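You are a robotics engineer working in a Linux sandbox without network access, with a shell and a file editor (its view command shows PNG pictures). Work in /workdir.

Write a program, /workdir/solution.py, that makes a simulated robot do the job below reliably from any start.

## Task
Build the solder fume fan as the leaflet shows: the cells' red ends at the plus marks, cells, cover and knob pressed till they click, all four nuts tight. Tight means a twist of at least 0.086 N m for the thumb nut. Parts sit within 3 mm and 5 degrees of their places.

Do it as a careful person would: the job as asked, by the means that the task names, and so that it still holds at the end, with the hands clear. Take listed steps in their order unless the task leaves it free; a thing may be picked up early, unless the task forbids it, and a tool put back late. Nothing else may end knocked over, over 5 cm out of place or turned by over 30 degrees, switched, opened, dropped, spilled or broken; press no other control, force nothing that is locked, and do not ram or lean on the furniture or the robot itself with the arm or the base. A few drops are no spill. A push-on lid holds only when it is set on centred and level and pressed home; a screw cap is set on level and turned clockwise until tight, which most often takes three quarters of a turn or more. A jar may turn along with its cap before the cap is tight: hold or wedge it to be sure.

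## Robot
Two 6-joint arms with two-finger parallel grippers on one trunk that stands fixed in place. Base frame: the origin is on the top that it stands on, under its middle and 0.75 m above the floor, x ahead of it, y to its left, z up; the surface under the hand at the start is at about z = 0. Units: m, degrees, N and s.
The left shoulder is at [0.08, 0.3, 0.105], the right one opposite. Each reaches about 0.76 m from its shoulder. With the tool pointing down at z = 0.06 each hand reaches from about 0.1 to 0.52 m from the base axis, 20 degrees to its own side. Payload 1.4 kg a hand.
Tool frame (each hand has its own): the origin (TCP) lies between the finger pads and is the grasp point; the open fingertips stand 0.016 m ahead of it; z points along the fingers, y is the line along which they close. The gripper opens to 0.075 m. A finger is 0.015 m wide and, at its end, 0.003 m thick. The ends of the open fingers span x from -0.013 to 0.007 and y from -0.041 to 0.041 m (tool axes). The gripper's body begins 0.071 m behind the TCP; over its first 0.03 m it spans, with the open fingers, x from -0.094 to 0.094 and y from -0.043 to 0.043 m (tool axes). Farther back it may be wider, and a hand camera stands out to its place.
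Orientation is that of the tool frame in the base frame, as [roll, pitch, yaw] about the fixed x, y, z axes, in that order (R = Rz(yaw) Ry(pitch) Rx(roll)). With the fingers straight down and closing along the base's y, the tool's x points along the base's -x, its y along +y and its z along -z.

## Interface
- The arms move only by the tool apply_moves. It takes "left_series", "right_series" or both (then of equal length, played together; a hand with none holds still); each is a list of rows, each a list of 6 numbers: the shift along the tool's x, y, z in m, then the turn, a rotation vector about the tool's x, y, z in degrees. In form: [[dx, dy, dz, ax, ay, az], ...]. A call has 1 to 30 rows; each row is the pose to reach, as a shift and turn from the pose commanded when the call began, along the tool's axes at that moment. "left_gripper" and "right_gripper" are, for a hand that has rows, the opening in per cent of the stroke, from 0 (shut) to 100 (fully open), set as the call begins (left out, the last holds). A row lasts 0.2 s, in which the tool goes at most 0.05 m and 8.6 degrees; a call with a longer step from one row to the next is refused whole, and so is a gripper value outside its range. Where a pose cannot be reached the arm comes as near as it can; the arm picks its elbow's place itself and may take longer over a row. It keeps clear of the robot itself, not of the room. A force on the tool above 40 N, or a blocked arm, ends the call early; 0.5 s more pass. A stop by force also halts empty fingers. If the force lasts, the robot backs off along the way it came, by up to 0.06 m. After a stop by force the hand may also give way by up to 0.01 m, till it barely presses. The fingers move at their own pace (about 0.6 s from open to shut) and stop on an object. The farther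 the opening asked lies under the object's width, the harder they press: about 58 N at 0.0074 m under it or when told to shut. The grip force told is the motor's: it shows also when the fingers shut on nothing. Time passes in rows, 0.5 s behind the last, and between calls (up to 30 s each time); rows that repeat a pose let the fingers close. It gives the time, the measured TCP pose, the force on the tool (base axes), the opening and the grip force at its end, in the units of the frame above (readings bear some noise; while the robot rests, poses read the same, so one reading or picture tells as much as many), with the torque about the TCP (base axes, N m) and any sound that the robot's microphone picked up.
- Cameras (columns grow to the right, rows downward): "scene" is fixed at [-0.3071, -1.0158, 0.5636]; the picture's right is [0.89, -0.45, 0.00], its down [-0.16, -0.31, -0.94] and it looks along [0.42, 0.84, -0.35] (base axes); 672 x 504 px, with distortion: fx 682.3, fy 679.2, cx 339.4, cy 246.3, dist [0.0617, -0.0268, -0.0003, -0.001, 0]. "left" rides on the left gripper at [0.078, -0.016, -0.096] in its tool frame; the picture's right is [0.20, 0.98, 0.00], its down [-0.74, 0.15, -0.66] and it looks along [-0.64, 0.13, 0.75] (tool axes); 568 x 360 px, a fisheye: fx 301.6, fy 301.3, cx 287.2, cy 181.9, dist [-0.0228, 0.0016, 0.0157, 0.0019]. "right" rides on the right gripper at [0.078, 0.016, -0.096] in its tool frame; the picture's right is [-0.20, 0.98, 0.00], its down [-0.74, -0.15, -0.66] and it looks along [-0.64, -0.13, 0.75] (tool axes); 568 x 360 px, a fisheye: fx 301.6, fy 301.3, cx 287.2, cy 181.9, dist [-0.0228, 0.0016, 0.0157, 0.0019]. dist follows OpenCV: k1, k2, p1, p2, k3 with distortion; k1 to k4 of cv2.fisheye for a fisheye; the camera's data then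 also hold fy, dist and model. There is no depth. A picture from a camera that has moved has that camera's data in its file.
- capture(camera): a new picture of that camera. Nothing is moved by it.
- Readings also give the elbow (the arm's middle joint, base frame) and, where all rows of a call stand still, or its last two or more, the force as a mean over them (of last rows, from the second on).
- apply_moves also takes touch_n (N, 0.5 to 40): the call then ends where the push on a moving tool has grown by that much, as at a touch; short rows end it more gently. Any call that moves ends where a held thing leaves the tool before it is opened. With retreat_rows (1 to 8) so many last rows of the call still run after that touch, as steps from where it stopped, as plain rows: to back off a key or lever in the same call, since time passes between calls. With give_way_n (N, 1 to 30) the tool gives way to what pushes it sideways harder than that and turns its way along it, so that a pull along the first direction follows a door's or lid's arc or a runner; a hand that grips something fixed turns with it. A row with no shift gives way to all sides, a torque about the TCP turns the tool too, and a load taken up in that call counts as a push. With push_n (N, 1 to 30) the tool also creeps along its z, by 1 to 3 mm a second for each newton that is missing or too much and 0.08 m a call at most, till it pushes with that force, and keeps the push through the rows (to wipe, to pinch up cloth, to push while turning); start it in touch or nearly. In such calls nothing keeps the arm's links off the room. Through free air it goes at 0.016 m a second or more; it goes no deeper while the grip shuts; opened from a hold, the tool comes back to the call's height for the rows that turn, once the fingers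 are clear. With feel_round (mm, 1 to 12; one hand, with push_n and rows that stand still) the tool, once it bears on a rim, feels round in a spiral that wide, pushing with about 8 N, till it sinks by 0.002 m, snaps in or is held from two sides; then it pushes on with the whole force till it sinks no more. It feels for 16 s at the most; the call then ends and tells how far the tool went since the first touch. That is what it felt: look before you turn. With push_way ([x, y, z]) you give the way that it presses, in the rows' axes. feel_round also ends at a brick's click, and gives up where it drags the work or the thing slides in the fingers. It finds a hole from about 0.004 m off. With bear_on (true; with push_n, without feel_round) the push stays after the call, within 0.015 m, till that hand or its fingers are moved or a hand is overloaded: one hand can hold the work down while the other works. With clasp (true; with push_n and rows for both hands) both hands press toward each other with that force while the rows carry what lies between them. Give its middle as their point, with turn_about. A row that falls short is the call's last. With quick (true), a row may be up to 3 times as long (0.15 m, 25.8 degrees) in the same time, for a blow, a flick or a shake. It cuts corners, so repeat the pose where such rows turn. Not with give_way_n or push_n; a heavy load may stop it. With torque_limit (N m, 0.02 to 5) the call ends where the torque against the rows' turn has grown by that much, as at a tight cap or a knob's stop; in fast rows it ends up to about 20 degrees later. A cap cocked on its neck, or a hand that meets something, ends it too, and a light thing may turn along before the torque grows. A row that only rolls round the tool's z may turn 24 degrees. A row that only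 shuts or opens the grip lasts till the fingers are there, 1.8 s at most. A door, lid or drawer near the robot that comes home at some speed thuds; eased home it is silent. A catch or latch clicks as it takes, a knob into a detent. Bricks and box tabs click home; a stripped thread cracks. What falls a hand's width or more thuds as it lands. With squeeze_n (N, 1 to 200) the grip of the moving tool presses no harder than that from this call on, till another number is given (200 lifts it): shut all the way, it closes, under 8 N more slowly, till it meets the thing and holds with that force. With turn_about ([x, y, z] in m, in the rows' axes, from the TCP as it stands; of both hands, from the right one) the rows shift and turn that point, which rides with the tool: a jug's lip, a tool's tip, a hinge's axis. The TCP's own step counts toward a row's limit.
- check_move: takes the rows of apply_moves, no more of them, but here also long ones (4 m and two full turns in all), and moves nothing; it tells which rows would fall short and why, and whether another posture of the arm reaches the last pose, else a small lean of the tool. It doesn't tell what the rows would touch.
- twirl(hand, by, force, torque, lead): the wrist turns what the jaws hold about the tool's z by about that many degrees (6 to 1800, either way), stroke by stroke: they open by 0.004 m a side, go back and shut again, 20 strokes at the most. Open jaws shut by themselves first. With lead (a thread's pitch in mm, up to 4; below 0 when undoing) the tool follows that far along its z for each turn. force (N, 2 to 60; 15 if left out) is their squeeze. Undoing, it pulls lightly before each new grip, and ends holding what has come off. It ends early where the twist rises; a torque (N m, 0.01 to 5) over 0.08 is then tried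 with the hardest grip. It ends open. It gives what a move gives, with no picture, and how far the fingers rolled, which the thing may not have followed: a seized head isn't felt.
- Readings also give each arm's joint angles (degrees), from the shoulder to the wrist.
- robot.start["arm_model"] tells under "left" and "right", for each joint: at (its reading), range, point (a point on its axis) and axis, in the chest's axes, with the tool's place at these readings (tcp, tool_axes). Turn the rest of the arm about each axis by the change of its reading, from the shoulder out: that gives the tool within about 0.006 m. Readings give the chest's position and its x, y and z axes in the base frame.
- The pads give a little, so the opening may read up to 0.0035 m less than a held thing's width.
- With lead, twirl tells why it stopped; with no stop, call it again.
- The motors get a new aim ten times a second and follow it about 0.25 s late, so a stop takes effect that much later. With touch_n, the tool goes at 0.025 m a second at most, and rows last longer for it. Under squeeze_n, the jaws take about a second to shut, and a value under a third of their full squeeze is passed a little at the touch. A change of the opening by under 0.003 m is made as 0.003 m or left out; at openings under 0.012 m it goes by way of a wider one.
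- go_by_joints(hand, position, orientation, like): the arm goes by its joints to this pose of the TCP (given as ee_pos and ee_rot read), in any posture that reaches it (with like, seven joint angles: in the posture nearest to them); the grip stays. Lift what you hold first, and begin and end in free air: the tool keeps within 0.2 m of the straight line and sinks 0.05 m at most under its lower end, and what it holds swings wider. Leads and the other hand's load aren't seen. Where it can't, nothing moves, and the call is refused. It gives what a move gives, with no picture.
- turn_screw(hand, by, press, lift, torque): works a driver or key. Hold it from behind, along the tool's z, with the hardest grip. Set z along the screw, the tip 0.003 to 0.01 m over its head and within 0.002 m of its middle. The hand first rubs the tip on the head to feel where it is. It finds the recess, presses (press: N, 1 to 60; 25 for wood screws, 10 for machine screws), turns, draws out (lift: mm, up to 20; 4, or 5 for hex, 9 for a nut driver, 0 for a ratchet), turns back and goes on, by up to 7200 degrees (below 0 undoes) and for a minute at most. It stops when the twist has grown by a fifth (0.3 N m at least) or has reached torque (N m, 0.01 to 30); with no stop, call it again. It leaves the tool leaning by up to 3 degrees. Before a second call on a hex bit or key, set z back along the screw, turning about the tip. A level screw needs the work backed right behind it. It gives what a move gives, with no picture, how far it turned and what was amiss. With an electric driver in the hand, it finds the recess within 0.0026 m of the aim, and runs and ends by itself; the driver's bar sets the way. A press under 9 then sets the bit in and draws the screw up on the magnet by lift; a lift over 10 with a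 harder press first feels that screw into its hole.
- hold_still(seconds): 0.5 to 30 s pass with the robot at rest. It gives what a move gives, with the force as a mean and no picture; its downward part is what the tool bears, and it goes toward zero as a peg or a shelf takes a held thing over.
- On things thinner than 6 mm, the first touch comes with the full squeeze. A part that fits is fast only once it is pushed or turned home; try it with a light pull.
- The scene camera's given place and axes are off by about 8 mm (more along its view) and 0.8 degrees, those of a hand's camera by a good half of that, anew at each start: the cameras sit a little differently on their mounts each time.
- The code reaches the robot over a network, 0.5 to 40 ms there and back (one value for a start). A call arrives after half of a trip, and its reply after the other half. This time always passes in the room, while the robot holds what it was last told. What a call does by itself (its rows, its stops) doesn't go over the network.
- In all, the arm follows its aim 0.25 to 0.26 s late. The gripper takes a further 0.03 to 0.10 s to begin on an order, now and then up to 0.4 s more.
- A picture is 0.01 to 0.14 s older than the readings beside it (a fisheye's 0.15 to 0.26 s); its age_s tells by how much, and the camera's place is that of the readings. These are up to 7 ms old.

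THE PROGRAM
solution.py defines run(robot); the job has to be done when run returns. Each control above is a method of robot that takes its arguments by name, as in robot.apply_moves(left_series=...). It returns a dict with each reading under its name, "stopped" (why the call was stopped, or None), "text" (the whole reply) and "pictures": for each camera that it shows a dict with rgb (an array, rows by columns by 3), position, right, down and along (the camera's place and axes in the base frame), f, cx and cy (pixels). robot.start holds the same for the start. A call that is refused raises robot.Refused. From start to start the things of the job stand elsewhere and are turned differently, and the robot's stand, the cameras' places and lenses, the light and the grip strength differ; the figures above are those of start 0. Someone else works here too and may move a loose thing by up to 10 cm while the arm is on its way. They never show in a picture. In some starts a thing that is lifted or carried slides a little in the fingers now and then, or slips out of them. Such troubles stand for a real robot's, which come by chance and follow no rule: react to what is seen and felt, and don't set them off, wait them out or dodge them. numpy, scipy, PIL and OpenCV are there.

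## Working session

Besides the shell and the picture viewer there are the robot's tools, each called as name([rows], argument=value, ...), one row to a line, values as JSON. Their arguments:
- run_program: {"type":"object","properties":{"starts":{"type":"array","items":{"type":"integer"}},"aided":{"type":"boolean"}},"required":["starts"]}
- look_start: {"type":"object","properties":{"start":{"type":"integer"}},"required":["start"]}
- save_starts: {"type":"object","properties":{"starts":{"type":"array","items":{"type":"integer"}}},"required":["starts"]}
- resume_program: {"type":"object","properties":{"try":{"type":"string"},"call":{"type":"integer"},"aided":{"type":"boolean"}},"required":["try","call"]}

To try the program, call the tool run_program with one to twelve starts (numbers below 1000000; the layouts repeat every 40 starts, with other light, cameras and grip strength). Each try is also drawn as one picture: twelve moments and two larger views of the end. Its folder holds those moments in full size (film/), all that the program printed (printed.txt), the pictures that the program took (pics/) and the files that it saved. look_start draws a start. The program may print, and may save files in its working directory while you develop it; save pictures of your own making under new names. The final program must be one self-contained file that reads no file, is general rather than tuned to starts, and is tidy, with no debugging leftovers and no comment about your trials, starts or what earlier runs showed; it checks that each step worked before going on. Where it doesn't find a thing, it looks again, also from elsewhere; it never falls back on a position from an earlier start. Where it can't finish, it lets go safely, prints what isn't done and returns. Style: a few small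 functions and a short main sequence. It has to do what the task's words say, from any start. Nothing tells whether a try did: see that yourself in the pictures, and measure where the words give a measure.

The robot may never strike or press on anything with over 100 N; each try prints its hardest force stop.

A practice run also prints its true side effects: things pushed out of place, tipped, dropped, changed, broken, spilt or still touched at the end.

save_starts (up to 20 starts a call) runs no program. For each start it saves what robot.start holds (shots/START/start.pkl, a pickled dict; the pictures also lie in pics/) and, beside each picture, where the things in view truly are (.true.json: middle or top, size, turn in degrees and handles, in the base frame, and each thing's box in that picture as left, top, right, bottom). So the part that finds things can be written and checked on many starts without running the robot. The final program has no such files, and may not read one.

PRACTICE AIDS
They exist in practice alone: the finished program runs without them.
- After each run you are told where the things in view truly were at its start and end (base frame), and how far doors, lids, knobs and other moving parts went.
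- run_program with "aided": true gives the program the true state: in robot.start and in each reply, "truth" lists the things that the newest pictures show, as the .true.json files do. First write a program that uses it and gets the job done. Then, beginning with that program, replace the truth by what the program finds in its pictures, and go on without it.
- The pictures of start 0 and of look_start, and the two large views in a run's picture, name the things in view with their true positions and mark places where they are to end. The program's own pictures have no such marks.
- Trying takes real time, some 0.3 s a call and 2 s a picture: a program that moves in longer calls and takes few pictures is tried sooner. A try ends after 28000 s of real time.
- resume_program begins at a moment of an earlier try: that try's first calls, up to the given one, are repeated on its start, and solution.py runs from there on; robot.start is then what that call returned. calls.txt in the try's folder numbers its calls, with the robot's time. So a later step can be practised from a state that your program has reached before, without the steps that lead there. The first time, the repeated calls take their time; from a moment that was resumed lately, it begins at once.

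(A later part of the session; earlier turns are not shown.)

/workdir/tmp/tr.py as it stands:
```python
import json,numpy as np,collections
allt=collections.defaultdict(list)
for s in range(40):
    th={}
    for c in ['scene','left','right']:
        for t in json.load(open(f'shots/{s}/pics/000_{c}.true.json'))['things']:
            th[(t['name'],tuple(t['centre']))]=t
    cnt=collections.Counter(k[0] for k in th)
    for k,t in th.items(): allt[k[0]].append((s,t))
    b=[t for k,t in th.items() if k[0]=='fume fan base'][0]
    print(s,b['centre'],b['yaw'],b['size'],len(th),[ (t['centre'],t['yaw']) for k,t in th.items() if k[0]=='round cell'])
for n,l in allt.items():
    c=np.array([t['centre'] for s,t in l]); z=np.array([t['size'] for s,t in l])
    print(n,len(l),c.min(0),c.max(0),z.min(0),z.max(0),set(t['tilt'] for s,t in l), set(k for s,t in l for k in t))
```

```bash
cd /workdir && cat src/g_bench.py src/h_plan.py
```

```text
# ---------------------------------------------------------------- the bench

KIT = {'cover': 1, 'fan': 1, 'frame': 1, 'guard': 1, 'cell': 2, 'filter': 1, 'nut': 4, 'knob': 1, 'spacer': 4}
LEVELS = {'guard': (13, 0), 'cell': (14, 9)}  # heights of a part's origin on the tray and on the table
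LOOKOUTS = [  # x, y toward the arm's side, z, heading toward the other side, lean
    (.30, .30, .14, 0, 0), (.34, .16, .14, 20, 5), (.28, .04, .135, 10, 10), (.17, .15, .15, -15, 0),
    (.18, .20, .16, 75, 0), (.14, .12, .14, 120, 0), (.30, .10, .135, 130, 0), (.29, .32, .15, 105, 0)]
FULLY_OPEN, FAINT = 0.075, 0.42
MAP_CELL = 3 * MM


def lookouts(arm, swivel=0.0):
    return [arm.eased(pointing_down((x, arm.sign * y, z), arm.sign * (swivel - heading), lean))
            for x, y, z, heading, lean in LOOKOUTS]


class Bench:
    """The arms, the parts and what is known of them."""

    def __init__(self, robot):
        self.belief = Belief()
        self.arms = [Arm(robot, side, self.belief) for side in ('left', 'right')]
        self.base, self.trunk, self.sighting = Thing(self.belief, 'base'), Thing(self.belief, 'trunk'), Frame(self.belief)
        self.things = [self.base, self.trunk] + [Thing(self.belief, kind) for kind, count in KIT.items() for _ in range(count)]
        self.first_doubts = np.diag(self.belief.P).copy()
        self.view, self.clutter, self.searches, self.blocked = None, None, 0, []

    def known(self):
        return [thing for thing in self.things if thing.known and (not isinstance(thing.parent, Thing) or thing.parent.known)]

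    def held(self, arm):
        return next((thing for thing in self.known() if thing.parent is arm.tool), None)

    def routes(self, arm, T, gap):
        """Ways over to T at travelling height, those first that keep clear of the robot's own body."""
        trunk, tight = Obstacles([self.trunk]), []
        ends = arm.aloft(arm.tool.T), arm.aloft(T)
        for least_x, least_y in ((-1, -1), (0.14, -1), (-1, 0.16), (0.2, -1), (0.25, -1)):
            out = [pose((max(E[0, 3], least_x), arm.sign * max(arm.sign * E[1, 3], least_y), E[2, 3]), E[:3, :3]) for E in ends]
            route = np.clip([arm.tool.angles_for(E) for E in (*out, ends[1])], LOWEST + 1, HIGHEST - 1)
            if not np.isnan(route).any():
                room = np.array([trunk.clearances(arm, arm.tool.pose_at(q), gap).min() for q in joint_path([arm.aim, *route])])
                if room.min() > 0.012:
                    yield route
                else:
                    tight.append((np.exp(-room / (3 * MM)).max() + 0.01 * len(tight), route))
        yield from (route for _, route in sorted(tight, key=lambda option: option[0]))

    def travel(self, arm, T, gap=None):
        """Rises, swings over and comes down to T. The fingers move only once the hand is up."""
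        with contextlib.suppress(OutOfReach):
            if arm.aloft(arm.tool.T)[2, 3] > arm.tool.T[2, 3] + 5 * MM:
                arm.glide(arm.aloft(arm.tool.T), rest=0)
        for route in itertools.islice(self.routes(arm, T, round(max(arm.tool.gap, gap or 0), 2)), 3):
            with contextlib.suppress(OutOfReach):
                return arm.swing([*route, arm.tool.angles_for(T)], gap=gap)
        raise OutOfReach('no way leads to a pose')

    def park(self, arm):
        if not arm.parked:
            self.travel(arm, pointing_down((0.27, 0.37 * arm.sign, 0.16), 15 * arm.sign))
            arm.parked = True

    def bring(self, arm, T, gap=None):
        """Takes a hand to T, or as near as it gets, with the other arm out of the way."""
        self.park(self.arms[arm is self.arms[0]])
        self.travel(arm, arm.eased(T), gap)

    def observe(self, view, wanted, **options):
        return observe(self.belief, view, self.known(), wanted, **options)

    def look(self, arm):
        """Takes a picture. Gives the things that show where they should."""
        self.view = arm.view()
        return self.observe(self.view, self.known(), least=FAINT)

    def sight(self, arm, doubts):
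        """Looks at things that may have strayed by the given variances, or by more. Gives those that don't show."""
        for thing, variances in doubts.items():
            thing.loosen(variances)
        self.look(arm)
        scores = {thing: self.showing(thing) for thing in doubts}
        for thing, widening in itertools.product(doubts, (10, 60)):
            if scores[thing] < 0.6:
                before = self.belief.saved()
                thing.loosen(doubts[thing] * widening)
                self.observe(self.view, self.family(thing), least=FAINT)
                if self.showing(thing) > max(scores[thing] + 0.1, 0.5):
                    scores[thing] = self.showing(thing)
                else:
                    self.belief.x, self.belief.P = before
        return [thing for thing in doubts if scores[thing] <= FAINT]

    def family(self, thing):
        return [other for other in self.known() if thing in (other, other.parent)]

    def showing(self, thing):
        """The share of a thing's edges, or of a large part on it, that the last picture showed."""
        return max(share for other, (share, size) in self.view.scores.items()
                   if other is thing or size > 40 and getattr(other, 'parent', None) is thing)

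    def fit_mount(self, views):
        """Finds how the camera sits on the hand from the fingers, which stay sharp in the mean picture."""
        mean = copy.copy(views[0])
        mean.rgb = np.mean([view.rgb for view in views], axis=0)
        for widest in (40, 25, 12):
            fit_view(self.belief, mean, [], [], widest)
        for view in views:
            self.observe(view, [], widest=4)

    def fit_base(self, views):
        """Finds the base in the pictures of an arm whose errors are not yet known."""
        belief, base, was_known = self.belief, self.base, self.base.known
        sightings = sorted([(*candidates('base', [view], 1, 0)[0], view) for view in views], key=lambda s: -s[0])
        for _, T, view in sightings:
            before = belief.saved()
            if not was_known:
                base.put(None, T, lying(50, 30))
            now = view.tool.q, view.tool.play, view.tool.gap
            view.tool.arrive(*view.readings)
            self.sighting.put(view.tool.camera, inverse(view.T) @ T, np.zeros(6))
            J, miss = base.jacobian() - self.sighting.jacobian(), twist_between(base.T, self.sighting.T)
            step, belief.P = belief.weigh(J, 1 / spread(5, 5, 1e3, 1e3, 1e3, 4), miss)
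            belief.x += step
            found = self.observe(view, [base], least=0.7)
            view.tool.arrive(*now)
            if found and view.scores[base][1] > 100:
                return [self.observe(other, [base], least=0.65) for _, _, other in sightings]
            belief.x, belief.P, base.known = *before, was_known
        raise Setback('the base was not found')

    def adopt(self, thing, T, views, parent=None, shift=2.5, least=0.55):
        """Checks a place where a thing may lie against the pictures that show it best."""
        before = *self.belief.saved(), thing.parent, thing.anchor
        thing.put(parent, T, lying(shift, 5, 1.5 if thing.kind in LEVELS else 0.15))
        weights = np.array([view.shades_at(thing.T[None, None, :3, 3])[1].item() for view in views])
        best = [views[k] for k in np.argsort(-weights)[:3] if weights[k] > max(0.25 * weights.max(), 0.05)]
        agreeing = [view for view in best if thing in self.observe(view, self.family(thing), least=least)]
        if 2 * len(agreeing) > len(best) and not thing.mistaken(agreeing[0]):
            return True
        self.belief.x, self.belief.P, thing.parent, thing.anchor, thing.known = *before, False
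        return False

    def overlaps(self, T):
        return any(solid.distance(act(inverse(place), T[None, :3, 3] + 2 * MM * UP)).min() < 3 * MM
                   for thing in self.known() for solid, place in thing.pieces())

    def seek(self, thing, views):
        """Looks in these pictures for a thing whose place is not known."""
        if thing is self.trunk:
            guesses = sorted(itertools.product(np.arange(-2, 3) * 0.012, repeat=2), key=np.linalg.norm)
            return any(self.adopt(thing, pose((*guess, 0)), views, shift=6, least=0.7) for guess in guesses)
        found = [c for level in LEVELS.get(thing.kind, (0,)) for c in candidates(thing.kind, views, KIT.get(thing.kind, 1) + 3, level)]
        found.sort(key=lambda c: -c[0])
        if thing is self.base:
            return any(self.adopt(thing, T @ flat_pose((0, 0, 0), yaw), views, shift=6) for _, T in found for yaw in (0, 180))
        return any(score > 0.25 and not self.overlaps(T) and self.adopt(thing, T, views) for score, T in found)

    def take_stock(self, views):
        """Calibrates both arms and finds the parts, from pictures of the whole table."""
        for arm in self.arms:
            own = [view for view in views if view.tool is arm.tool]
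            self.fit_mount(own)
            self.fit_base(own)
        for _ in range(2):
            for thing in self.things:
                if not thing.known:
                    self.seek(thing, views)
            for view in views:
                self.observe(view, self.known())
            self.belief.P = np.diag(self.first_doubts)
            for thing in self.known():
                thing.put(None, flat_pose(thing.T[:3, 3] * (1, 1, thing.kind in LEVELS), yaw_of(thing.T)),
                          lying(10, 5 * (thing is not self.trunk), 1.5 if thing.kind in LEVELS else 0.15))
            for view in views:
                self.observe(view, self.known(), widest=4)
        if not self.trunk.known:
            self.trunk.put(None, pose(), np.zeros(6))
        self.clutter = (chart(views, field_grid(MAP_CELL, 0), ['table'])[0]['table'] < 0.45) & ~self.footprints(self.known(), 8 * MM)

    def footprints(self, things, margin):
        """A map of where these things stand."""
        covered = np.zeros(field_grid(MAP_CELL, 0).shape[:2], np.uint8)
        for solid, T in [piece for thing in things for piece in thing.pieces()]:
            outline = cv2.convexHull(np.round((act(T, solid.points)[:, :2] - FIELD[0]) / MAP_CELL).astype(np.int32)[:, ::-1].copy())
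            cv2.fillConvexPoly(covered, outline, 1)
        return cv2.distanceTransform(1 - covered, cv2.DIST_L2, 3) * MAP_CELL <= margin

    def survey(self):
        """Pictures of the whole table."""
        views = []
        for arm in self.arms:
            for T in lookouts(arm, 8 * self.searches):
                self.travel(arm, T)
                views.append(arm.view())
            self.park(arm)
        self.searches += 1
        return views

    def find(self, thing):
        """Looks for a thing where it was thought to be, then from ever farther around."""
        last, views = thing.T[:2, 3], []
        thing.known, self.searches = False, self.searches + 1
        stations = [(arm, T) for arm in self.arms for T in lookouts(arm, 12 * np.sin(self.searches))]
        stations.sort(key=lambda s: np.linalg.norm(s[1][:2, 3] - 0.08 * s[1][:2, 0] - last) + 0.1 * s[0].parked)
        for arm, T in stations:
            self.bring(arm, T, None if self.held(arm) else FULLY_OPEN)
            self.look(arm)
            views.append(self.view)
            stays = thing.parent is self.base or thing is self.base
            if stays and self.adopt(thing, thing.local, views[-1:], thing.parent, 1.5, 0.5) or self.seek(thing, views):
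                return
        raise Setback(f'the {thing.kind} was not found')


# ---------------------------------------------------------------- choosing grips

GRIPS = {  # width, height of the fingertips over the part's origin, step between headings, opening to each side
    'cell': (18, -4, 180, 4), 'cover': (58, 11, 180, 7), 'knob': (16.5, 4, 15, 6), 'spacer': (12.8, 2, 15, 6),
    'fan': (60, 12, 90, 7), 'frame': (60, 3.5, 90, 7), 'filter': (39, 3.5, 90, 6), 'guard': (60, 0, 90, 7),
    'nut': (16.9, 3.5, 15, 6)}
LEANS = (0, 10, 20, 30, -10, -20)
BODY = [block(98, 88, -101, -62, 'finger', (-44, 0)), block(58, 58, -190, -101, 'finger', (-44, 0)),
        block(80, 44, -124, -90, 'finger', (22, 0))]
CAMERA_BOX = block(44, 44, -145, -88, 'finger', (86, 0), 10)


def open_gap(kind):
    return (GRIPS[kind][0] + 2 * GRIPS[kind][3]) * MM


def grip_pose(kind, heading, lean):
    """A tool pose in a part's frame."""
    return pointing_down((0, 0, (GRIPS[kind][1] + 0.08 * abs(lean)) * MM), heading, lean) @ pose(-FINGER_TIP * MM * UP)


def symmetric_turns(kind):
    return [flat_pose((0, 0, 0), yaw) for yaw in range(0, 360, SYMMETRY[kind] or GRIPS[kind][2])]


@functools.cache
def hand_points(arm, gap):
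    """Points on the edges of a hand, in the tool frame, and its pieces."""
    pieces = hand_pieces(np.eye(4), gap)[:-1] + [(solid, np.eye(4)) for solid in BODY] + [(CAMERA_BOX, pose((0, -0.018 * arm.sign, 0)))]
    return np.concatenate([act(T, solid.points[::1 if solid.centre[2] > -0.01 else 4]) for solid, T in pieces]), pieces


def pillar_room(arm, T, gap):
    """How far a hand stays, by its readings, outside the envelope that the controller keeps round the pillars and the upper arm."""
    joints, _, read = arm_chain(arm.tool.angles_for(T))
    points, lens = hand_points(arm, gap)[0], act(read, np.array([0.09, -0.02 * arm.sign, -0.136]))
    x, y, z = act(arm.pillar @ read, points[points[:, 0] < 0.01]).T
    hand = np.linalg.norm([x - 0.06, abs(y) - 0.3, z - np.clip(z, 0.038, 0.108)], axis=0).min() - 0.061
    upper_arm = np.linalg.norm(np.linspace(joints[1], joints[2], 20) - lens, axis=1).min() - 0.063
    return np.nan_to_num(np.min([hand, upper_arm, np.linalg.norm(np.maximum(lens, (-1, -1, 0))) - 0.087]), nan=1)


class Obstacles:
    """Things that the hand has to keep clear of, as far as they rise over a floor."""

    def __init__(self, things, floor=0.0):
        self.pieces = [(solid, inverse(T), act(T, solid.points[::1 + len(solid.points) // 150]), act(T, solid.centre),
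                        4 * MM * (thing.kind == 'trunk')) for thing in things for solid, T in thing.pieces()
                       if not solid.painted and act(T, solid.points)[:, 2].max() > floor]

    def clearances(self, arm, T, gap):
        """The distances from a hand to the pillars and to the pieces near it."""
        points, own = hand_points(arm, gap)
        points, back = act(T, points), inverse(T)

        def from_hand(places):
            return np.min([solid.distance(act(back, places) - place[:3, 3]) for solid, place in own], 0)

        away = from_hand(np.array([piece[3] for piece in self.pieces]))
        return np.array([min(solid.distance(act(into, points)).min(), from_hand(theirs).min()) - margin
                         for (solid, into, theirs, _, margin), far in zip(self.pieces, away) if far < solid.radius + 0.015]
                        + [pillar_room(arm, T, gap) + 2 * MM])


class Planner:
    """Rates hand poses by the room that the joints and the things around leave them."""

    def __init__(self, bench, moved, floor=0.0):
        self.bench, self.kind = bench, moved.kind
        self.obstacles = Obstacles([thing for thing in bench.known() if thing is not moved], floor)
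        self.trunk = Obstacles([bench.trunk])

    def cost(self, arm, T, gap, rise):
        """What speaks against a hand pose that is reached from straight above."""
        angles = [arm.tool.angles_for(E) for E in (T, raised(T, rise))]
        room = min(map(joint_room, angles))
        if room < 1.5:
            return np.inf
        points = act(T, hand_points(arm, gap)[0])
        cells = np.clip((points[:, :2] - FIELD[0]) / MAP_CELL, 0, np.subtract(self.bench.clutter.shape, 1)).astype(int)
        lowness = np.exp(-points[:, 2] / 0.02)
        to_leaflet = (0.5 + 0.55 * points[:, 2] - points[:, 0]).min()
        way_down = [self.trunk.clearances(arm, raised(T, z), gap).min() for z in (0.04, 0.08, 0.12) if T[0, 3] < 0.22]
        return (4 / room + (angles[0][5] / 120) ** 2 + np.exp(-to_leaflet / 0.02)
                + 6 * np.exp(-np.r_[self.obstacles.clearances(arm, T, gap), min(way_down, default=1) + 3 * MM] / (2.5 * MM)).sum()
                + 6 * lowness @ self.bench.clutter[tuple(cells.T)] / (lowness.sum() + 5)
                + sum(4 * np.exp(-rows_apart(T, B, 0.005) ** 2 / 8) for B in self.bench.blocked))

    def ratings(self, place, gap, rise):
        """For each arm and each kind of grip on a part at this place: the least cost, and that grip."""
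        rated = {}
        for arm, lean, heading in itertools.product(self.bench.arms, LEANS, range(0, 360, GRIPS[self.kind][2])):
            G, key = grip_pose(self.kind, heading, lean), (arm, lean, heading % (SYMMETRY[self.kind] or 1))
            cost = self.cost(arm, place @ G, gap, rise) + (lean / 21) ** 2
            if key not in rated or cost < rated[key][0]:
                rated[key] = cost, G
        return rated

    def spots(self, thing, count=3):
        """Places on the table with room for a part."""
        bench, grid = self.bench, field_grid(MAP_CELL, LEVELS.get(thing.kind, (0,))[-1] * MM)
        taken = bench.clutter | bench.footprints([other for other in bench.known() if other is not thing], 0)
        room = cv2.distanceTransform(1 - taken.astype(np.uint8), cv2.DIST_L2, 3) * MAP_CELL
        score = np.minimum(room - max(solid.radius for solid in SOLIDS[thing.kind]), 0.025)
        score -= 0.12 * np.hypot(grid[..., 0] - 0.26, 0.6 * grid[..., 1])
        for _ in range(count):
            spot = grid[np.unravel_index(score.argmax(), score.shape)]
            score[np.linalg.norm(grid - spot, axis=-1) < 0.07] = -1
            yield spot
```

```bash
cd /workdir && cat src/i_job.py; cat dev/mk.sh dev/tr.py dev/nt.sh dev/ed.py
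```

```text
# ---------------------------------------------------------------- taking and leaving parts

class Step:
    """A kind of part, its seat on the base, and how high over the seat it first touches."""

    def __init__(self, kind, at, height, entry):
        self.kind, self.seat, self.entry = kind, pose(np.r_[at, height] * MM), entry * MM
        self.floor = (height + (entry if kind == 'filter' else 0) + 2.5) * MM  # the fingers stay over this
        self.part, self.done = None, False


SOFT_GRIPS = {'spacer': 0.0105, 'filter': 0.036}  # openings that hold these without squashing them
REGRIP_COST = 2.5
IN_HAND = spread(0.7, 0.1, 0.7, 0.1, 1.5, 0.1)


def holds(arm, kind):
    return arm.squeeze > 2 and abs(arm.tool.gap - (GRIPS[kind][0] - 1.2) * MM) < 1.6 * MM


def head_room(kind):
    """How far a hand must rise from its grip till the fingertips are over the part."""
    return max(solid.points[:, 2].max() for solid in SOLIDS[kind]) - GRIPS[kind][1] * MM + 4 * MM


def snug_gap(kind):
    return (GRIPS[kind][0] + 5) * MM


def require(bench, arm, doubts):
    """Looks at some things. One that doesn't show is a setback, and has to be found again unless it is held."""
    for thing in bench.sight(arm, doubts):
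        thing.known = thing.parent is arm.tool
        raise Setback(f'the {thing.kind} is not where it should be')


def seat_ratings(bench, thing, step):
    return Planner(bench, thing, step.floor).ratings(bench.base.T @ step.seat, snug_gap(step.kind), step.entry + 8 * MM)


def choose_grip(bench, parts, step):
    """The part, arm and grip that serve a step best, and the least cost that any grip has at the seat."""
    seats = seat_ratings(bench, parts[0], step)
    ideal = min(cost for cost, _ in seats.values())
    options = [(cost + min(seats[key][0], ideal + REGRIP_COST + 0.5), thing, key[0], G) for thing in parts
               for key, (cost, G) in Planner(bench, thing).ratings(thing.T, open_gap(step.kind), head_room(step.kind)).items()]
    cost, thing, arm, G = min(options, key=lambda option: option[0])
    if cost == np.inf:
        raise Setback(f'the {step.kind} or its seat is out of reach')
    return thing, arm, G, ideal


def approach(bench, arm, thing, G):
    """Brings the open fingers down round a part, looking on the way."""
    bench.blocked.append(thing.T @ G)
    bench.bring(arm, raised(thing.T @ G, head_room(thing.kind) + 0.026), open_gap(thing.kind))
    require(bench, arm, {thing: lying(1.5, 1)})
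    arm.glide(raised(thing.T @ G, head_room(thing.kind)))
    require(bench, arm, {thing: lying(0.7, 0.5)})
    trim = np.array([0, 0, -1.5 * MM, 0, 0, 0])
    for _ in range(4):
        arm.glide(nudged(thing.T @ G, trim), shift=0.01)
        require(bench, arm, {thing: lying(0.7, 0.5)})
        miss = twist_between(arm.tool.T, thing.T @ G) * (1, 1, 1, 0, 0, 1)
        if np.linalg.norm(miss * (1, 1, 0.6, 0, 0, 0.02)) < 1.2 * MM:
            return bench.blocked.pop()
        trim = np.clip(trim + 0.7 * miss, -0.008, 0.008)
    raise Setback(f'the fingers did not get down round the {thing.kind}')


def pick(bench, arm, thing, G):
    """Grips a part and lifts it a little. The fingers square and centre it as they shut."""
    approach(bench, arm, thing, G)
    arm.grip(SOFT_GRIPS.get(thing.kind, 0), rows=5)
    if not holds(arm, thing.kind):
        arm.grip(open_gap(thing.kind))
        raise Setback(f'the fingers did not get hold of the {thing.kind}')
    H = inverse(arm.tool.T) @ thing.T
    if SYMMETRY[thing.kind]:
        k = np.abs(H[1, :3]).argmax()
        H[:3, :3] = Rotation.align_vectors([(0, 1, 0)], [H[:3, k] * np.sign(H[1, k])])[0].as_matrix() @ H[:3, :3]
    H[1, 3] = 0
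    thing.put(arm.tool, H, spread(0.7, 0.25, 0.6, 0.4, 1, 0.4))
    arm.glide(arm.eased(raised(arm.tool.T, 0.03)))
    require(bench, arm, {thing: IN_HAND})


def let_go(arm, thing, parent, place, variances):
    """Opens the fingers a little and draws them straight up, clear of the rods."""
    arm.grip(snug_gap(thing.kind))
    thing.put(parent, place, variances)
    arm.glide(arm.eased(raised(arm.tool.T, max(0.095 - arm.tool.T[2, 3], 0.02))))


def put_aside(bench, arm, thing, step):
    """Sets a held part down on the bare table, turned so that a good grip for its seat can be had."""
    kind, planner, options = thing.kind, Planner(bench, thing), []
    seats = seat_ratings(bench, thing, step)
    for spot, yaw in itertools.product(planner.spots(thing), range(0, SYMMETRY[kind] or 1, 30)):
        place = flat_pose(spot, yaw)
        onward = min(cost + seats[key][0] for key, (cost, _) in planner.ratings(place, open_gap(kind), head_room(kind)).items())
        options += [(min(onward, 50) + planner.cost(arm, place @ S @ inverse(thing.local), snug_gap(kind), 0.02), place @ S)
                    for S in symmetric_turns(kind)]
    place = min(options, key=lambda option: option[0])[1]
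    bench.bring(arm, raised(place @ inverse(thing.local), 0.03))
    bench.sight(arm, {thing: IN_HAND})
    arm.glide(arm.eased(raised(place @ inverse(thing.local), -3 * MM)), shift=0.008)
    let_go(arm, thing, None, flat_pose((*thing.T[:2, 3], place[2, 3]), yaw_of(thing.T)), lying(1.5, 3))


# ---------------------------------------------------------------- fitting parts

CLICKING = ('cell', 'cover', 'knob')


class Fitting:
    """Guides a held part onto its seat."""

    def __init__(self, bench, arm, step, ideal):
        self.bench, self.arm, self.step, self.thing, self.trim = bench, arm, step, step.part, np.zeros(6)
        planner, grip = Planner(bench, self.thing, step.floor), inverse(self.thing.local)
        cost, self.seat = min(((planner.cost(arm, bench.base.T @ step.seat @ S @ grip, snug_gap(step.kind), step.entry + 8 * MM),
                                step.seat @ S) for S in symmetric_turns(step.kind)), key=lambda option: option[0])
        if cost > ideal + REGRIP_COST:
            raise Setback(f'the {step.kind} needs another grip')
        arm.sounds = ''

    def hand(self):
        """The hand's pose with the part on its seat."""
        return self.bench.base.T @ self.seat @ inverse(self.thing.local)

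    def height(self):
        return self.thing.T[2, 3] - (self.bench.base.T @ self.seat)[2, 3]

    def move(self, *heights, shift=0.005):
        self.arm.glide(*(nudged(raised(self.hand(), height), self.trim) for height in heights), shift=shift)
        if not holds(self.arm, self.step.kind):
            raise Setback(f'the {self.step.kind} has slipped')

    def enter(self):
        """Hovers over the seat, lines the part up by sight and lowers it till it has gone in."""
        bench, arm, thing, entry = self.bench, self.arm, self.thing, self.step.entry
        guided = thing.kind in ('cell', 'cover')
        bench.bring(arm, raised(self.hand(), entry + 0.02))
        require(bench, arm, {thing: IN_HAND, bench.base: lying(1, 0.5)})
        for attempt in range(10):
            self.move(entry + 8 * MM, entry + MM)
            require(bench, arm, {thing: IN_HAND / 4, bench.base: lying(0.5, 0.3)})
            miss = twist_between(arm.tool.T, self.hand()) * (1, 1, 0, 0, 0, bool(SYMMETRY[thing.kind]))
            self.trim += 0.55 * miss
            if np.linalg.norm(miss * (1, 1, 1, 1, 1, 0.035)) < (1.3 if guided else 0.7 + 0.05 * attempt) * MM:
                self.move(entry - 7 * MM)
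                if guided or self.height() < entry - (1.1 if thing.kind == 'nut' else 2.5) * MM:
                    return
        raise Setback(f'the {thing.kind} did not go in')

    def press_home(self):
        """Lowers the part onto its seat, and presses one that clicks till it does."""
        kind, entry = self.step.kind, self.step.entry
        for height in np.linspace(entry - 7 * MM, -4 * MM, int(entry / 0.025) + 2)[1:]:
            self.move(height, shift=0.006)
        while self.height() > 2.5 * MM or kind in CLICKING and 'snap' not in self.arm.sounds:
            height -= 6 * MM
            if height < (-0.055 if kind in CLICKING else -0.025):
                raise Setback(f'the {kind} did not go home')
            self.move(height)
        self.move(self.height() - 2 * MM, shift=0.008)

    def finish(self):
        """Brings the part home, lets go and looks at it. The filter drops into its pocket; a nut gets its first turn."""
        bench, thing, place = self.bench, self.thing, self.seat
        if thing.kind == 'filter':
            self.move(6 * MM)
        elif thing.kind == 'nut':
            Wrench(bench, self.arm, self.step, flat_pose((0, 0, 0), yaw_of(bench.base.T @ place)) @ inverse(thing.local)).stroke()
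            place = raised(place, self.height())
        else:
            self.press_home()
        let_go(self.arm, thing, bench.base, place, spread(0.5, 0.5, 1, 1, 1, 1))
        require(bench, self.arm, {thing: spread(0.5, 0.5, 1, 1, 1, 1), bench.base: lying(1, 0.5)})


def seated(bench, step, height=2.5 * MM):
    """Whether a step's part has been seen at its seat, or at most so high over it."""
    if not (step.part and step.part.known and step.part.parent is bench.base):
        return False
    T, period = inverse(step.seat) @ step.part.local, SYMMETRY[step.kind] or 1e-3
    tilt = np.degrees(np.arcsin(abs(T[2, 0]))) if step.kind == 'cell' else tilt_of(T)
    return (np.linalg.norm(T[:2, 3]) < 2.5 * MM and abs(T[2, 3]) < height and tilt < 4.5
            and abs((yaw_of(T) + period / 2) % period - period / 2) < 4.5)


# ---------------------------------------------------------------- tightening nuts

TIGHT = 0.13  # N m, with a margin over the 0.086 asked for


class Wrench:
    """Turns a nut on its rod, stroke by stroke, with the whole hand going round the rod."""

    def __init__(self, bench, arm, step, G):
        self.bench, self.arm, self.step, self.G, self.angle, self.turned = bench, arm, step, G, 0.0, 0.0

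    def hand(self, angle, press=0.0):
        rod = self.bench.base.T @ self.step.seat
        return flat_pose((*rod[:2, 3], self.step.part.T[2, 3] - press), angle) @ self.G

    def height(self):
        return self.step.part.T[2, 3] - (self.bench.base.T @ self.step.seat)[2, 3]

    def limit(self, way):
        """The angle at which a turn clockwise (-1) or back (1) runs out of room."""
        trunk = Obstacles([self.bench.trunk])
        for angle in self.angle + way * np.arange(0, 300, 5):
            T = self.hand(angle + 5 * way)
            if joint_room(self.arm.tool.angles_for(T)) < 3 or trunk.clearances(self.arm, T, open_gap('nut')).min() < 5 * MM:
                break
        return angle

    def sweep(self, way, pace, press=0.0, wait=0, **options):
        """Turns as far as there is room, by pace degrees a row. Tells whether the torque limit ended it."""
        end = self.limit(way)
        angles = np.r_[[self.angle] * wait, self.angle + (end - self.angle) * eased_steps(abs(end - self.angle) / pace), end, end]
        stopped = self.arm.send([self.arm.tool.angles_for(self.hand(angle, press)) for angle in angles], quick=True, **options)
        self.angle = (yaw_of(self.arm.tool.T @ inverse(self.G)) - end + 30) % 360 + end - 30 if stopped else end
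        return stopped

    def stroke(self):
        """One turn clockwise, slower near the seat. Tells whether the nut has come tight."""
        start = self.angle
        stopped = self.sweep(-1, 15 if self.height() > 0.4 * MM else 10, 2.5 * MM, torque_limit=TIGHT)
        self.turned += max(start - self.angle, 60)
        return stopped and self.height() < 1.2 * MM


def widest_wrench(bench, step):
    """The arm, wound back round a nut, that can make the longest strokes."""
    options = []
    for arm, heading in itertools.product(bench.arms, range(0, 360, 60)):
        wrench = Wrench(bench, arm, step, raised(grip_pose('nut', heading, 0), MM))
        wrench.angle = end = wrench.limit(-1)
        wrench.angle = wrench.limit(1)
        options.append((wrench.angle - end - 25 * arm.parked, wrench))
    return max(options, key=lambda option: option[0])[1]


def tighten(bench, step):
    """Screws a nut down till it sits on the guard and resists with enough twist."""
    wrench, progress = widest_wrench(bench, step), []
    arm, drift = wrench.arm, {step.part: spread(0.3, 0.3, 0.7, 0.3, 0.3, 0), bench.base: lying(1, 1)}
    bench.bring(arm, raised(wrench.hand(wrench.angle), 0.03), open_gap('nut'))
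    require(bench, arm, drift)
    arm.glide(wrench.hand(wrench.angle), shift=0.01)
    require(bench, arm, drift)
    while all(wrench.turned - turned < 1100 or height - wrench.height() > 0.5 * MM for turned, height in progress):
        progress.append((wrench.turned, wrench.height()))
        arm.send([arm.tool.angles_for(wrench.hand(wrench.angle))] * 4, gap=0)
        if not holds(arm, 'nut'):
            break
        if wrench.stroke():
            arm.grip(open_gap('nut'))
            return arm.glide(arm.eased(raised(arm.tool.T, 0.025)))
        wrench.sweep(1, 20, wait=3, gap=open_gap('nut'))
        require(bench, arm, drift)
    arm.grip(open_gap('nut'))
    raise Setback('a nut does not come tight')


# ---------------------------------------------------------------- the job

def leaflet():
    return ([Step('cell', HOLDER + bay, 27, 12) for bay in BAYS] + [Step('cover', HOLDER, 16, 20), Step('knob', SHAFT, 18, 9.6)]
            + [Step('spacer', STACK + hole, 16, 57) for hole in HOLES]
            + [Step('fan', STACK, 25, 48), Step('frame', STACK, 50, 23), Step('filter', STACK, 52, 10), Step('guard', STACK, 62, 11)]
            + [Step('nut', STACK + hole, 67.4, 5.6) for hole in HOLES])


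def empty_hands(bench, step):
    """Puts a held part aside, or notes that it has been dropped."""
    for arm in bench.arms:
        thing = bench.held(arm)
        if thing and holds(arm, thing.kind):
            put_aside(bench, arm, thing, step)
        elif thing:
            thing.put(None, flat_pose(thing.T[:3, 3] * (1, 1, 0)), np.zeros(6))
            thing.known = False


def mount(bench, step, parts):
    """Fetches the handiest of some parts, or the one that sits badly, and puts it on its seat."""
    step.part, arm, G, ideal = choose_grip(bench, [thing for thing in parts if thing.parent] or parts, step)
    pick(bench, arm, step.part, G)
    fitting = Fitting(bench, arm, step, ideal)
    fitting.enter()
    fitting.finish()


def try_step(bench, step, parts):
    if not bench.base.known:
        bench.find(bench.base)
    empty_hands(bench, step)
    for thing in parts:
        if not thing.known:
            bench.find(thing)
    if not seated(bench, step, 4.8 * MM if step.kind == 'nut' else 2.5 * MM):
        mount(bench, step, parts)
    if step.kind == 'nut' and seated(bench, step, 4.8 * MM):
        tighten(bench, step)
    if not seated(bench, step):
        raise Setback(f'the {step.kind} is not on its seat')


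def carry_out(bench, step, steps):
    """Does a step, trying again after setbacks."""
    step.done = False
    parts = [thing for thing in bench.things if thing.kind == step.kind and not any(s.done and s.part is thing for s in steps)]
    for _ in range(10):
        try:
            try_step(bench, step, parts)
            step.done = True
            return
        except Setback as setback:
            print(f'Setback: {setback}.')
    empty_hands(bench, step)
    raise Setback(f'the {step.kind} could not be fitted')


def run(robot):
    bench, steps = Bench(robot), leaflet()
    try:
        bench.take_stock(bench.survey())
        for step in steps + steps[-4:]:  # the nuts are tried a second time once all are on
            carry_out(bench, step, steps)
    except Setback as setback:
        print(f'Giving up: {setback}.')
    for arm in bench.arms:
        bench.park(arm)
    undone = [step.kind for step in steps if not step.done]
    print('Not done: ' + ', '.join(undone) + '.' if undone else 'The fume fan is built.')
#!/bin/bash
# snapshot src and write a tracing solution.py
cd /workdir; d=/workdir/tmp/snap_$(date +%d%H%M%S); cp -r src $d
cat > solution.py <<E
import sys,os; sys.path.insert(0,'/workdir/dev'); os.environ['SRC']='$d'
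import tr
def run(robot): tr.go(robot)
E
echo $d
"""tracing wrapper"""
import load,harness,traceback,resource
from load import *
from harness import Proxy
cv2.setNumThreads(1)
OUT=['notes.txt']
def note(*a):
    t=Proxy.log[-1][3].get('t',0) if Proxy.log else 0
    with open(OUT[0],'a') as f: print('%d t%.0f'%(Proxy.n,t or 0),*a,file=f)
def tw(v): return '[%s|%s]'%(' '.join('%.1f'%x for x in v[:3]*1e3),' '.join('%.1f'%x for x in np.degrees(v[3:])))
def wrap(owner,name,after=None,before=None):
    f=getattr(owner,name)
    def g(*a,**k):
        if before: before(*a,**k)
        r=f(*a,**k)
        if after: after(r,*a,**k)
        return r
    g.__name__=name;setattr(owner,name,g)
def callers():
    return [f for f in traceback.walk_stack(None) if '/dev/' not in f[0].f_code.co_filename]
def rel(bench,t):
    if t.parent is None: return 'at%s%.0f'%((t.T[:3,3]*1e3).round(1),yaw_of(t.T))
    if t.parent is bench.base: return 'on%s y%.0f t%.1f'%((t.local[:3,3]*1e3).round(1),yaw_of(t.local),tilt_of(t.local))
    return 'in'+tw(bench.belief.x[t.block])
def a_sight(r,bench,arm,doubts):
    fr=[f for f,_ in callers() if f.f_code.co_name not in('require','sight','<listcomp>')][0];L=fr.f_locals
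    s=' '.join('%s %.2f/%d %s'%(t.kind,*bench.view.scores.get(t,(-1,0)),rel(bench,t)) for t in doubts)
    note(' ',fr.f_code.co_name,arm.side[0],'f%.2f'%bench.view.scores[arm.tool][0],s,'LOST' if r else '','lastmiss'+tw(L['miss']) if 'miss' in L else '')
def a_send(r,arm,aims,gap=None,**o):
    rep=Proxy.log[-1][3];F=np.array(rep[arm.side+'_ft_force'])
    if rep.get('heard') or np.linalg.norm(F)>14: note('   heard',rep.get('heard'),'F',F)
    if gap is not None and len(aims)<7: note('   grip %.1f -> %.1f %.0fN'%(gap*1e3,arm.tool.gap*1e3,arm.squeeze))
def a_choose(r,bench,parts,step):
    thing,arm,G,ideal=r;T=thing.T@G
    note(' choose',arm.side,rel(bench,thing),'lean %.0f'%((180-tilt_of(G))*-np.sign(G[2,0])),'head %.0f'%((yaw_of(T)+360)%360-180),'ideal %.1f'%ideal)
def a_stroke(r,w): note('   stroke angle %.0f turned %.0f h %.2f'%(w.angle,w.turned,w.height()*1e3),r,Proxy.log[-1][3]['stopped'] and 'STOP',Proxy.log[-1][3][w.arm.side+'_torque'])
def a_move(r,f,*h,**k):
    if h[-1]<f.step.entry: note('   move %.1f h %.1f'%(h[-1]*1e3,f.height()*1e3),Proxy.log[-1][3][f.arm.side+'_ft_force'],'gap %.1f'%(f.arm.tool.gap*1e3))
STATE={}
def b_step(bench,step,steps):
    STATE.update(bench=bench,steps=steps);note('STEP',steps.index(step),step.kind,'cpu %.0f rss %d'%(time.process_time(),resource.getrusage(0).ru_maxrss/1e3))
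    if STATE.get('live'):
        pickle.dump((Proxy.n,bench,steps),open('ck_%d%s.pkl'%(steps.index(step),'b'*step.done),'wb'));harness.finish()
def a_stock(r,bench,views): note('stock',' '.join('%s:%s'%(t.kind,rel(bench,t) if t.known else 'MISSING') for t in bench.things))
def said(*a):
    e=sys.exception();note('!!',*a,'@'+','.join(x.name for x in traceback.extract_tb(e.__traceback__)[1:] if x.name!='g') if e else '');print(Proxy.n,*a)
def install():
    wrap(Bench,'sight',a_sight);wrap(Arm,'send',a_send);wrap(load,'choose_grip',a_choose);wrap(Wrench,'stroke',a_stroke);wrap(Fitting,'move',a_move)
    wrap(load,'carry_out',before=b_step);wrap(Bench,'take_stock',a_stock);load.print=said
    wrap(Bench,'find',lambda r,b,t:note(' found',t.kind,rel(b,t)),lambda b,t:note(' find',t.kind));wrap(load,'put_aside',before=lambda b,a,t,s:note(' aside',t.kind))
def go(robot,main=None):
    install();STATE['live']=True;open('src.txt','w').write(os.environ.get('SRC',''))
    pickle.dump({k:v for k,v in robot.start.items() if k!='pictures'},open('start.pkl','wb'))
    try: (main or load.run)(Proxy(robot))
    except Exception: note('CRASH',traceback.format_exc());raise
    finally: harness.finish()
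#!/bin/bash
# nt.sh run from to
awk -v a=$2 -v b=$3 '$1>=a && $1<=b' /workdir/runs/$1/notes.txt | sed 's/; the commanded pose is now the measured one//; s/base \([0-9./]*\) at\[[^]]*\][-0-9]*/b\1/; s/ t0  */ /; s/  */ /g; s/-0\.0/0/g; s/0\.0/0/g' | cut -c1-${4:-170}
def sub(path,a,b,n=1):
    path='/workdir/'+path
    s=open(path).read(); assert s.count(a)>=1,(path,a); assert n==0 or s.count(a)==n,(path,a,s.count(a)); open(path,'w').write(s.replace(a,b))
def cut(path,start,end,new):
    path='/workdir/'+path
    s=open(path).read(); assert s.count(start)==1,(start,s.count(start)); a=s.index(start); b=s.index(end,a+1) if end else len(s); open(path,'w').write(s[:a]+new+s[b:])
```

```bash
cd /workdir && ls runs | tail -12; ls dev; cat dev/dv.py dev/rp.py dev/pv.py dev/harness.py; nproc; free -g
```

```text
023_start0
024_start0
025_start0
026_start0
027_start0
027_start15
027_start18
027_start2
027_start24
027_start3
027_start37
027_start5
__pycache__
arm0.py
ba.py
ba2.py
cam0.py
cover.py
dv.py
ed.py
fing.py
fit0.py
harness.py
kin.py
load.py
mk.sh
mont.py
nt.sh
pv.py
reg.py
rp.py
sn.py
t.py
t_band.py
t_bare.py
t_col.py
t_dbg.py
t_dry.py
t_est.py
t_find.py
t_hard.py
t_k.py
t_pfit.py
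t_pfit2.py
t_pfit3.py
t_pil.py
t_plan.py
t_probe.py
t_stiff.py
t_stock.py
t_trunk.py
tr.py
xp.py
zoom.py
"""helpers on dumps"""
import load
from load import *
_D={}
def dump(r):
    if r not in _D: _D.clear();_D[r]=pickle.load(open('/workdir/tmp/dump/%s.pkl'%r,'rb'))
    return _D[r]
def open_at(r,n):
    d=dump(r)[n];b=pickle.loads(d['bench']);arm=[a for a in b.arms if a.side==d['side']][0]
    j=json.load(open(d['pic'][:-3]+'json'));j['rgb']=np.ascontiguousarray(cv2.imread(d['pic'])[:,:,::-1]);arm.view=lambda:View(j,arm.tool)
    return b,arm,{b.things[k]:v for k,v in d['doubts'].items()},d
def overlay(b,arm,txt='',sc=2.4,crop=(140,50,430,260)):
    v=b.view;owners=[arm.tool]+b.known();e,o,J=edge_terms(v,owners,owners);e.search(v,np.full(len(o),2.))
    im=np.ascontiguousarray(show(v,e.pixels,(e.strength*(abs(e.offset)<1.3))>.5,sc,crop));cv2.putText(im,txt,(4,16),0,.55,(0,0,255),2);return im
def true_of(d,b,thing):
    """the truth's centre of a thing in the frame of the true base"""
    tr=[t for t in d['truth'] if kind_of(t)];base=[t for t in tr if kind_of(t)=='base'];ts=[t for t in tr if kind_of(t)==thing.kind]
    if not base or not ts: return None
    B=flat_pose((*base[0]['centre'][:2],0),base[0]['yaw']);mid=np.mean([s.centre for s in SOLIDS[thing.kind][:1]],0)*(0,0,1)
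    mine=act(inverse(b.base.T)@thing.T,mid);t=min(ts,key=lambda t:np.linalg.norm(act(inverse(B),np.array(t['centre']))-mine))
    return (mine-act(inverse(B),np.array(t['centre'])))*1e3,t['tilt']
if __name__=='__main__':
    ims=[]
    for n in map(int,sys.argv[2:]):
        b,arm,db,d=open_at(sys.argv[1],n);b.sight(arm,db);t=list(db)[0]
        ims.append(overlay(b,arm,'%d %s %.2f'%(n,t.kind,b.view.scores[t][0]),*eval(os.environ.get('Z','()'))));print(n,d['where'],b.belief.x[t.block]*[1e3,1e3,1e3,57,57,57],true_of(d,b,t))
    tile(ims,min(2,len(ims)))
"""rp.py run...: replays a run with its own snapshot and dumps the state before each look to tmp/dump/RUN.pkl"""
import sys,os,subprocess
if len(sys.argv)>2:
    import multiprocessing.pool as mp
    mp.ThreadPool(2).map(lambda r:subprocess.run([sys.executable,__file__,r]),sys.argv[1:]);sys.exit()
RUN='/workdir/runs/'+sys.argv[1];os.environ['SRC']=open(RUN+'/src.txt').read()
import load,tr
from load import *
from harness import Proxy
log=pickle.load(open(RUN+'/calls.pkl','rb'))
caps=[l[0] for l in log if l[1]=='capture']
fs=sorted([x for x in glob.glob(RUN+'/pics/*.png') if '/000_' not in x],key=lambda x:int(x.split('/')[-1].split('_')[0]))[-len(caps):]
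def picture(n):
    p=fs[caps.index(n)];j=json.load(open(p[:-3]+'json'));j['rgb']=np.ascontiguousarray(cv2.imread(p)[:,:,::-1]);return j
class Done(BaseException): pass
class Replay:
    Refused=KeyError;start=pickle.load(open(RUN+'/start.pkl','rb'))
    def next(s,name):
        if Proxy.n>=len(log): raise Done
        l=log[Proxy.n];assert l[1]==name,(l[:2],name);return dict(l[3])
    def apply_moves(s,**k): return s.next('apply_moves')
    def capture(s,camera):
        o=s.next('capture');o['pictures']={camera:picture(Proxy.n+1)};return o
dumps={}
def state(bench):
    v,bench.view=bench.view,None;c,bench.clutter=bench.clutter,None;s=pickle.dumps(bench);bench.view,bench.clutter=v,c;return s
def before(bench,arm,doubts):
    fr=[f for f,_ in tr.callers() if f.f_code.co_name not in('require','sight','<listcomp>')][0];n=Proxy.n+1
    dumps[n]=dict(bench=state(bench),side=arm.side,doubts={bench.things.index(t):v for t,v in doubts.items()},where=fr.f_code.co_name,kinds=[t.kind for t in doubts],pic=fs[caps.index(n)],truth=log[n-1][3].get('truth'))
tr.OUT[0]='/dev/null';tr.wrap(Bench,'sight',before=before);load.print=lambda *a:0
P=Proxy(Replay());cks=sorted(pickle.load(open(f,'rb'))[0:1]+(f,) for f in glob.glob(RUN+'/ck_*.pkl'))
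for k,(n,f) in enumerate(cks):
    Proxy.n,bench,steps=pickle.load(open(f,'rb'))
    try: carry_out(bench,steps[int(os.path.basename(f)[3:-4].rstrip('b'))],steps)
    except (Done,Setback): pass
    except AssertionError as e: print(RUN,f,'diverged',e)
os.makedirs('/workdir/tmp/dump',exist_ok=True);pickle.dump(dumps,open('/workdir/tmp/dump/%s.pkl'%sys.argv[1],'wb'));print(RUN,len(dumps))
"""pv.py run n1 n2 ...: pictures, turned upright and brightened"""
from load import *
run='/workdir/runs/'+sys.argv[1];ims=[];crop=os.environ.get('CROP','1')
for n in map(int,sys.argv[2:]):
    im=pic_of(run,n)['rgb'][::-1,::-1,::-1];im=(255*np.clip(im/210.,0,1)**.6).astype(np.uint8)
    if crop=='1': im=cv2.resize(im[40:270,130:440],None,fx=1.6,fy=1.6,interpolation=cv2.INTER_CUBIC)
    im=np.ascontiguousarray(im);cv2.putText(im,str(n),(4,16),0,.6,(0,0,255),2);ims.append(im)
tile(ims,min(3 if crop=='1' else 2,len(ims)))
import load,pickle,time,numpy as np
class Proxy:
    """logs calls; survives pickling"""
    real=None; n=0; log=[]; aided=None
    Refused=Exception
    def __init__(s,robot): Proxy.real=robot; Proxy.Refused=robot.Refused
    def __getstate__(s): return {}
    def __setstate__(s,d): pass
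    @property
    def start(s): return Proxy.real.start
    def __getattr__(s,name):
        if name.startswith('__'): raise AttributeError(name)
        def call(**kw):
            o=getattr(Proxy.real,name)(**kw); Proxy.n+=1
            Proxy.log.append((Proxy.n,name,kw,{k:v for k,v in o.items() if k!='pictures'}))
            if o.get('truth'):
                for t in o['truth']: Proxy.last_truth=o['truth']
            return o
        return call
def note(*a):
    with open('notes.txt','a') as f: print(Proxy.n,*a,file=f)
def checkpoint(name,state): pickle.dump((Proxy.n,state),open(f'ck_{name}.pkl','wb')); note('CHECKPOINT',name)
def restore(path):
    Proxy.n,state=pickle.load(open(path,'rb')); return state
def finish(): pickle.dump(Proxy.log,open('calls.pkl','wb'))
2
               total        used        free      shared  buff/cache   available
Mem:               3           0           3           0           0           3
Swap:              0           0           0
```

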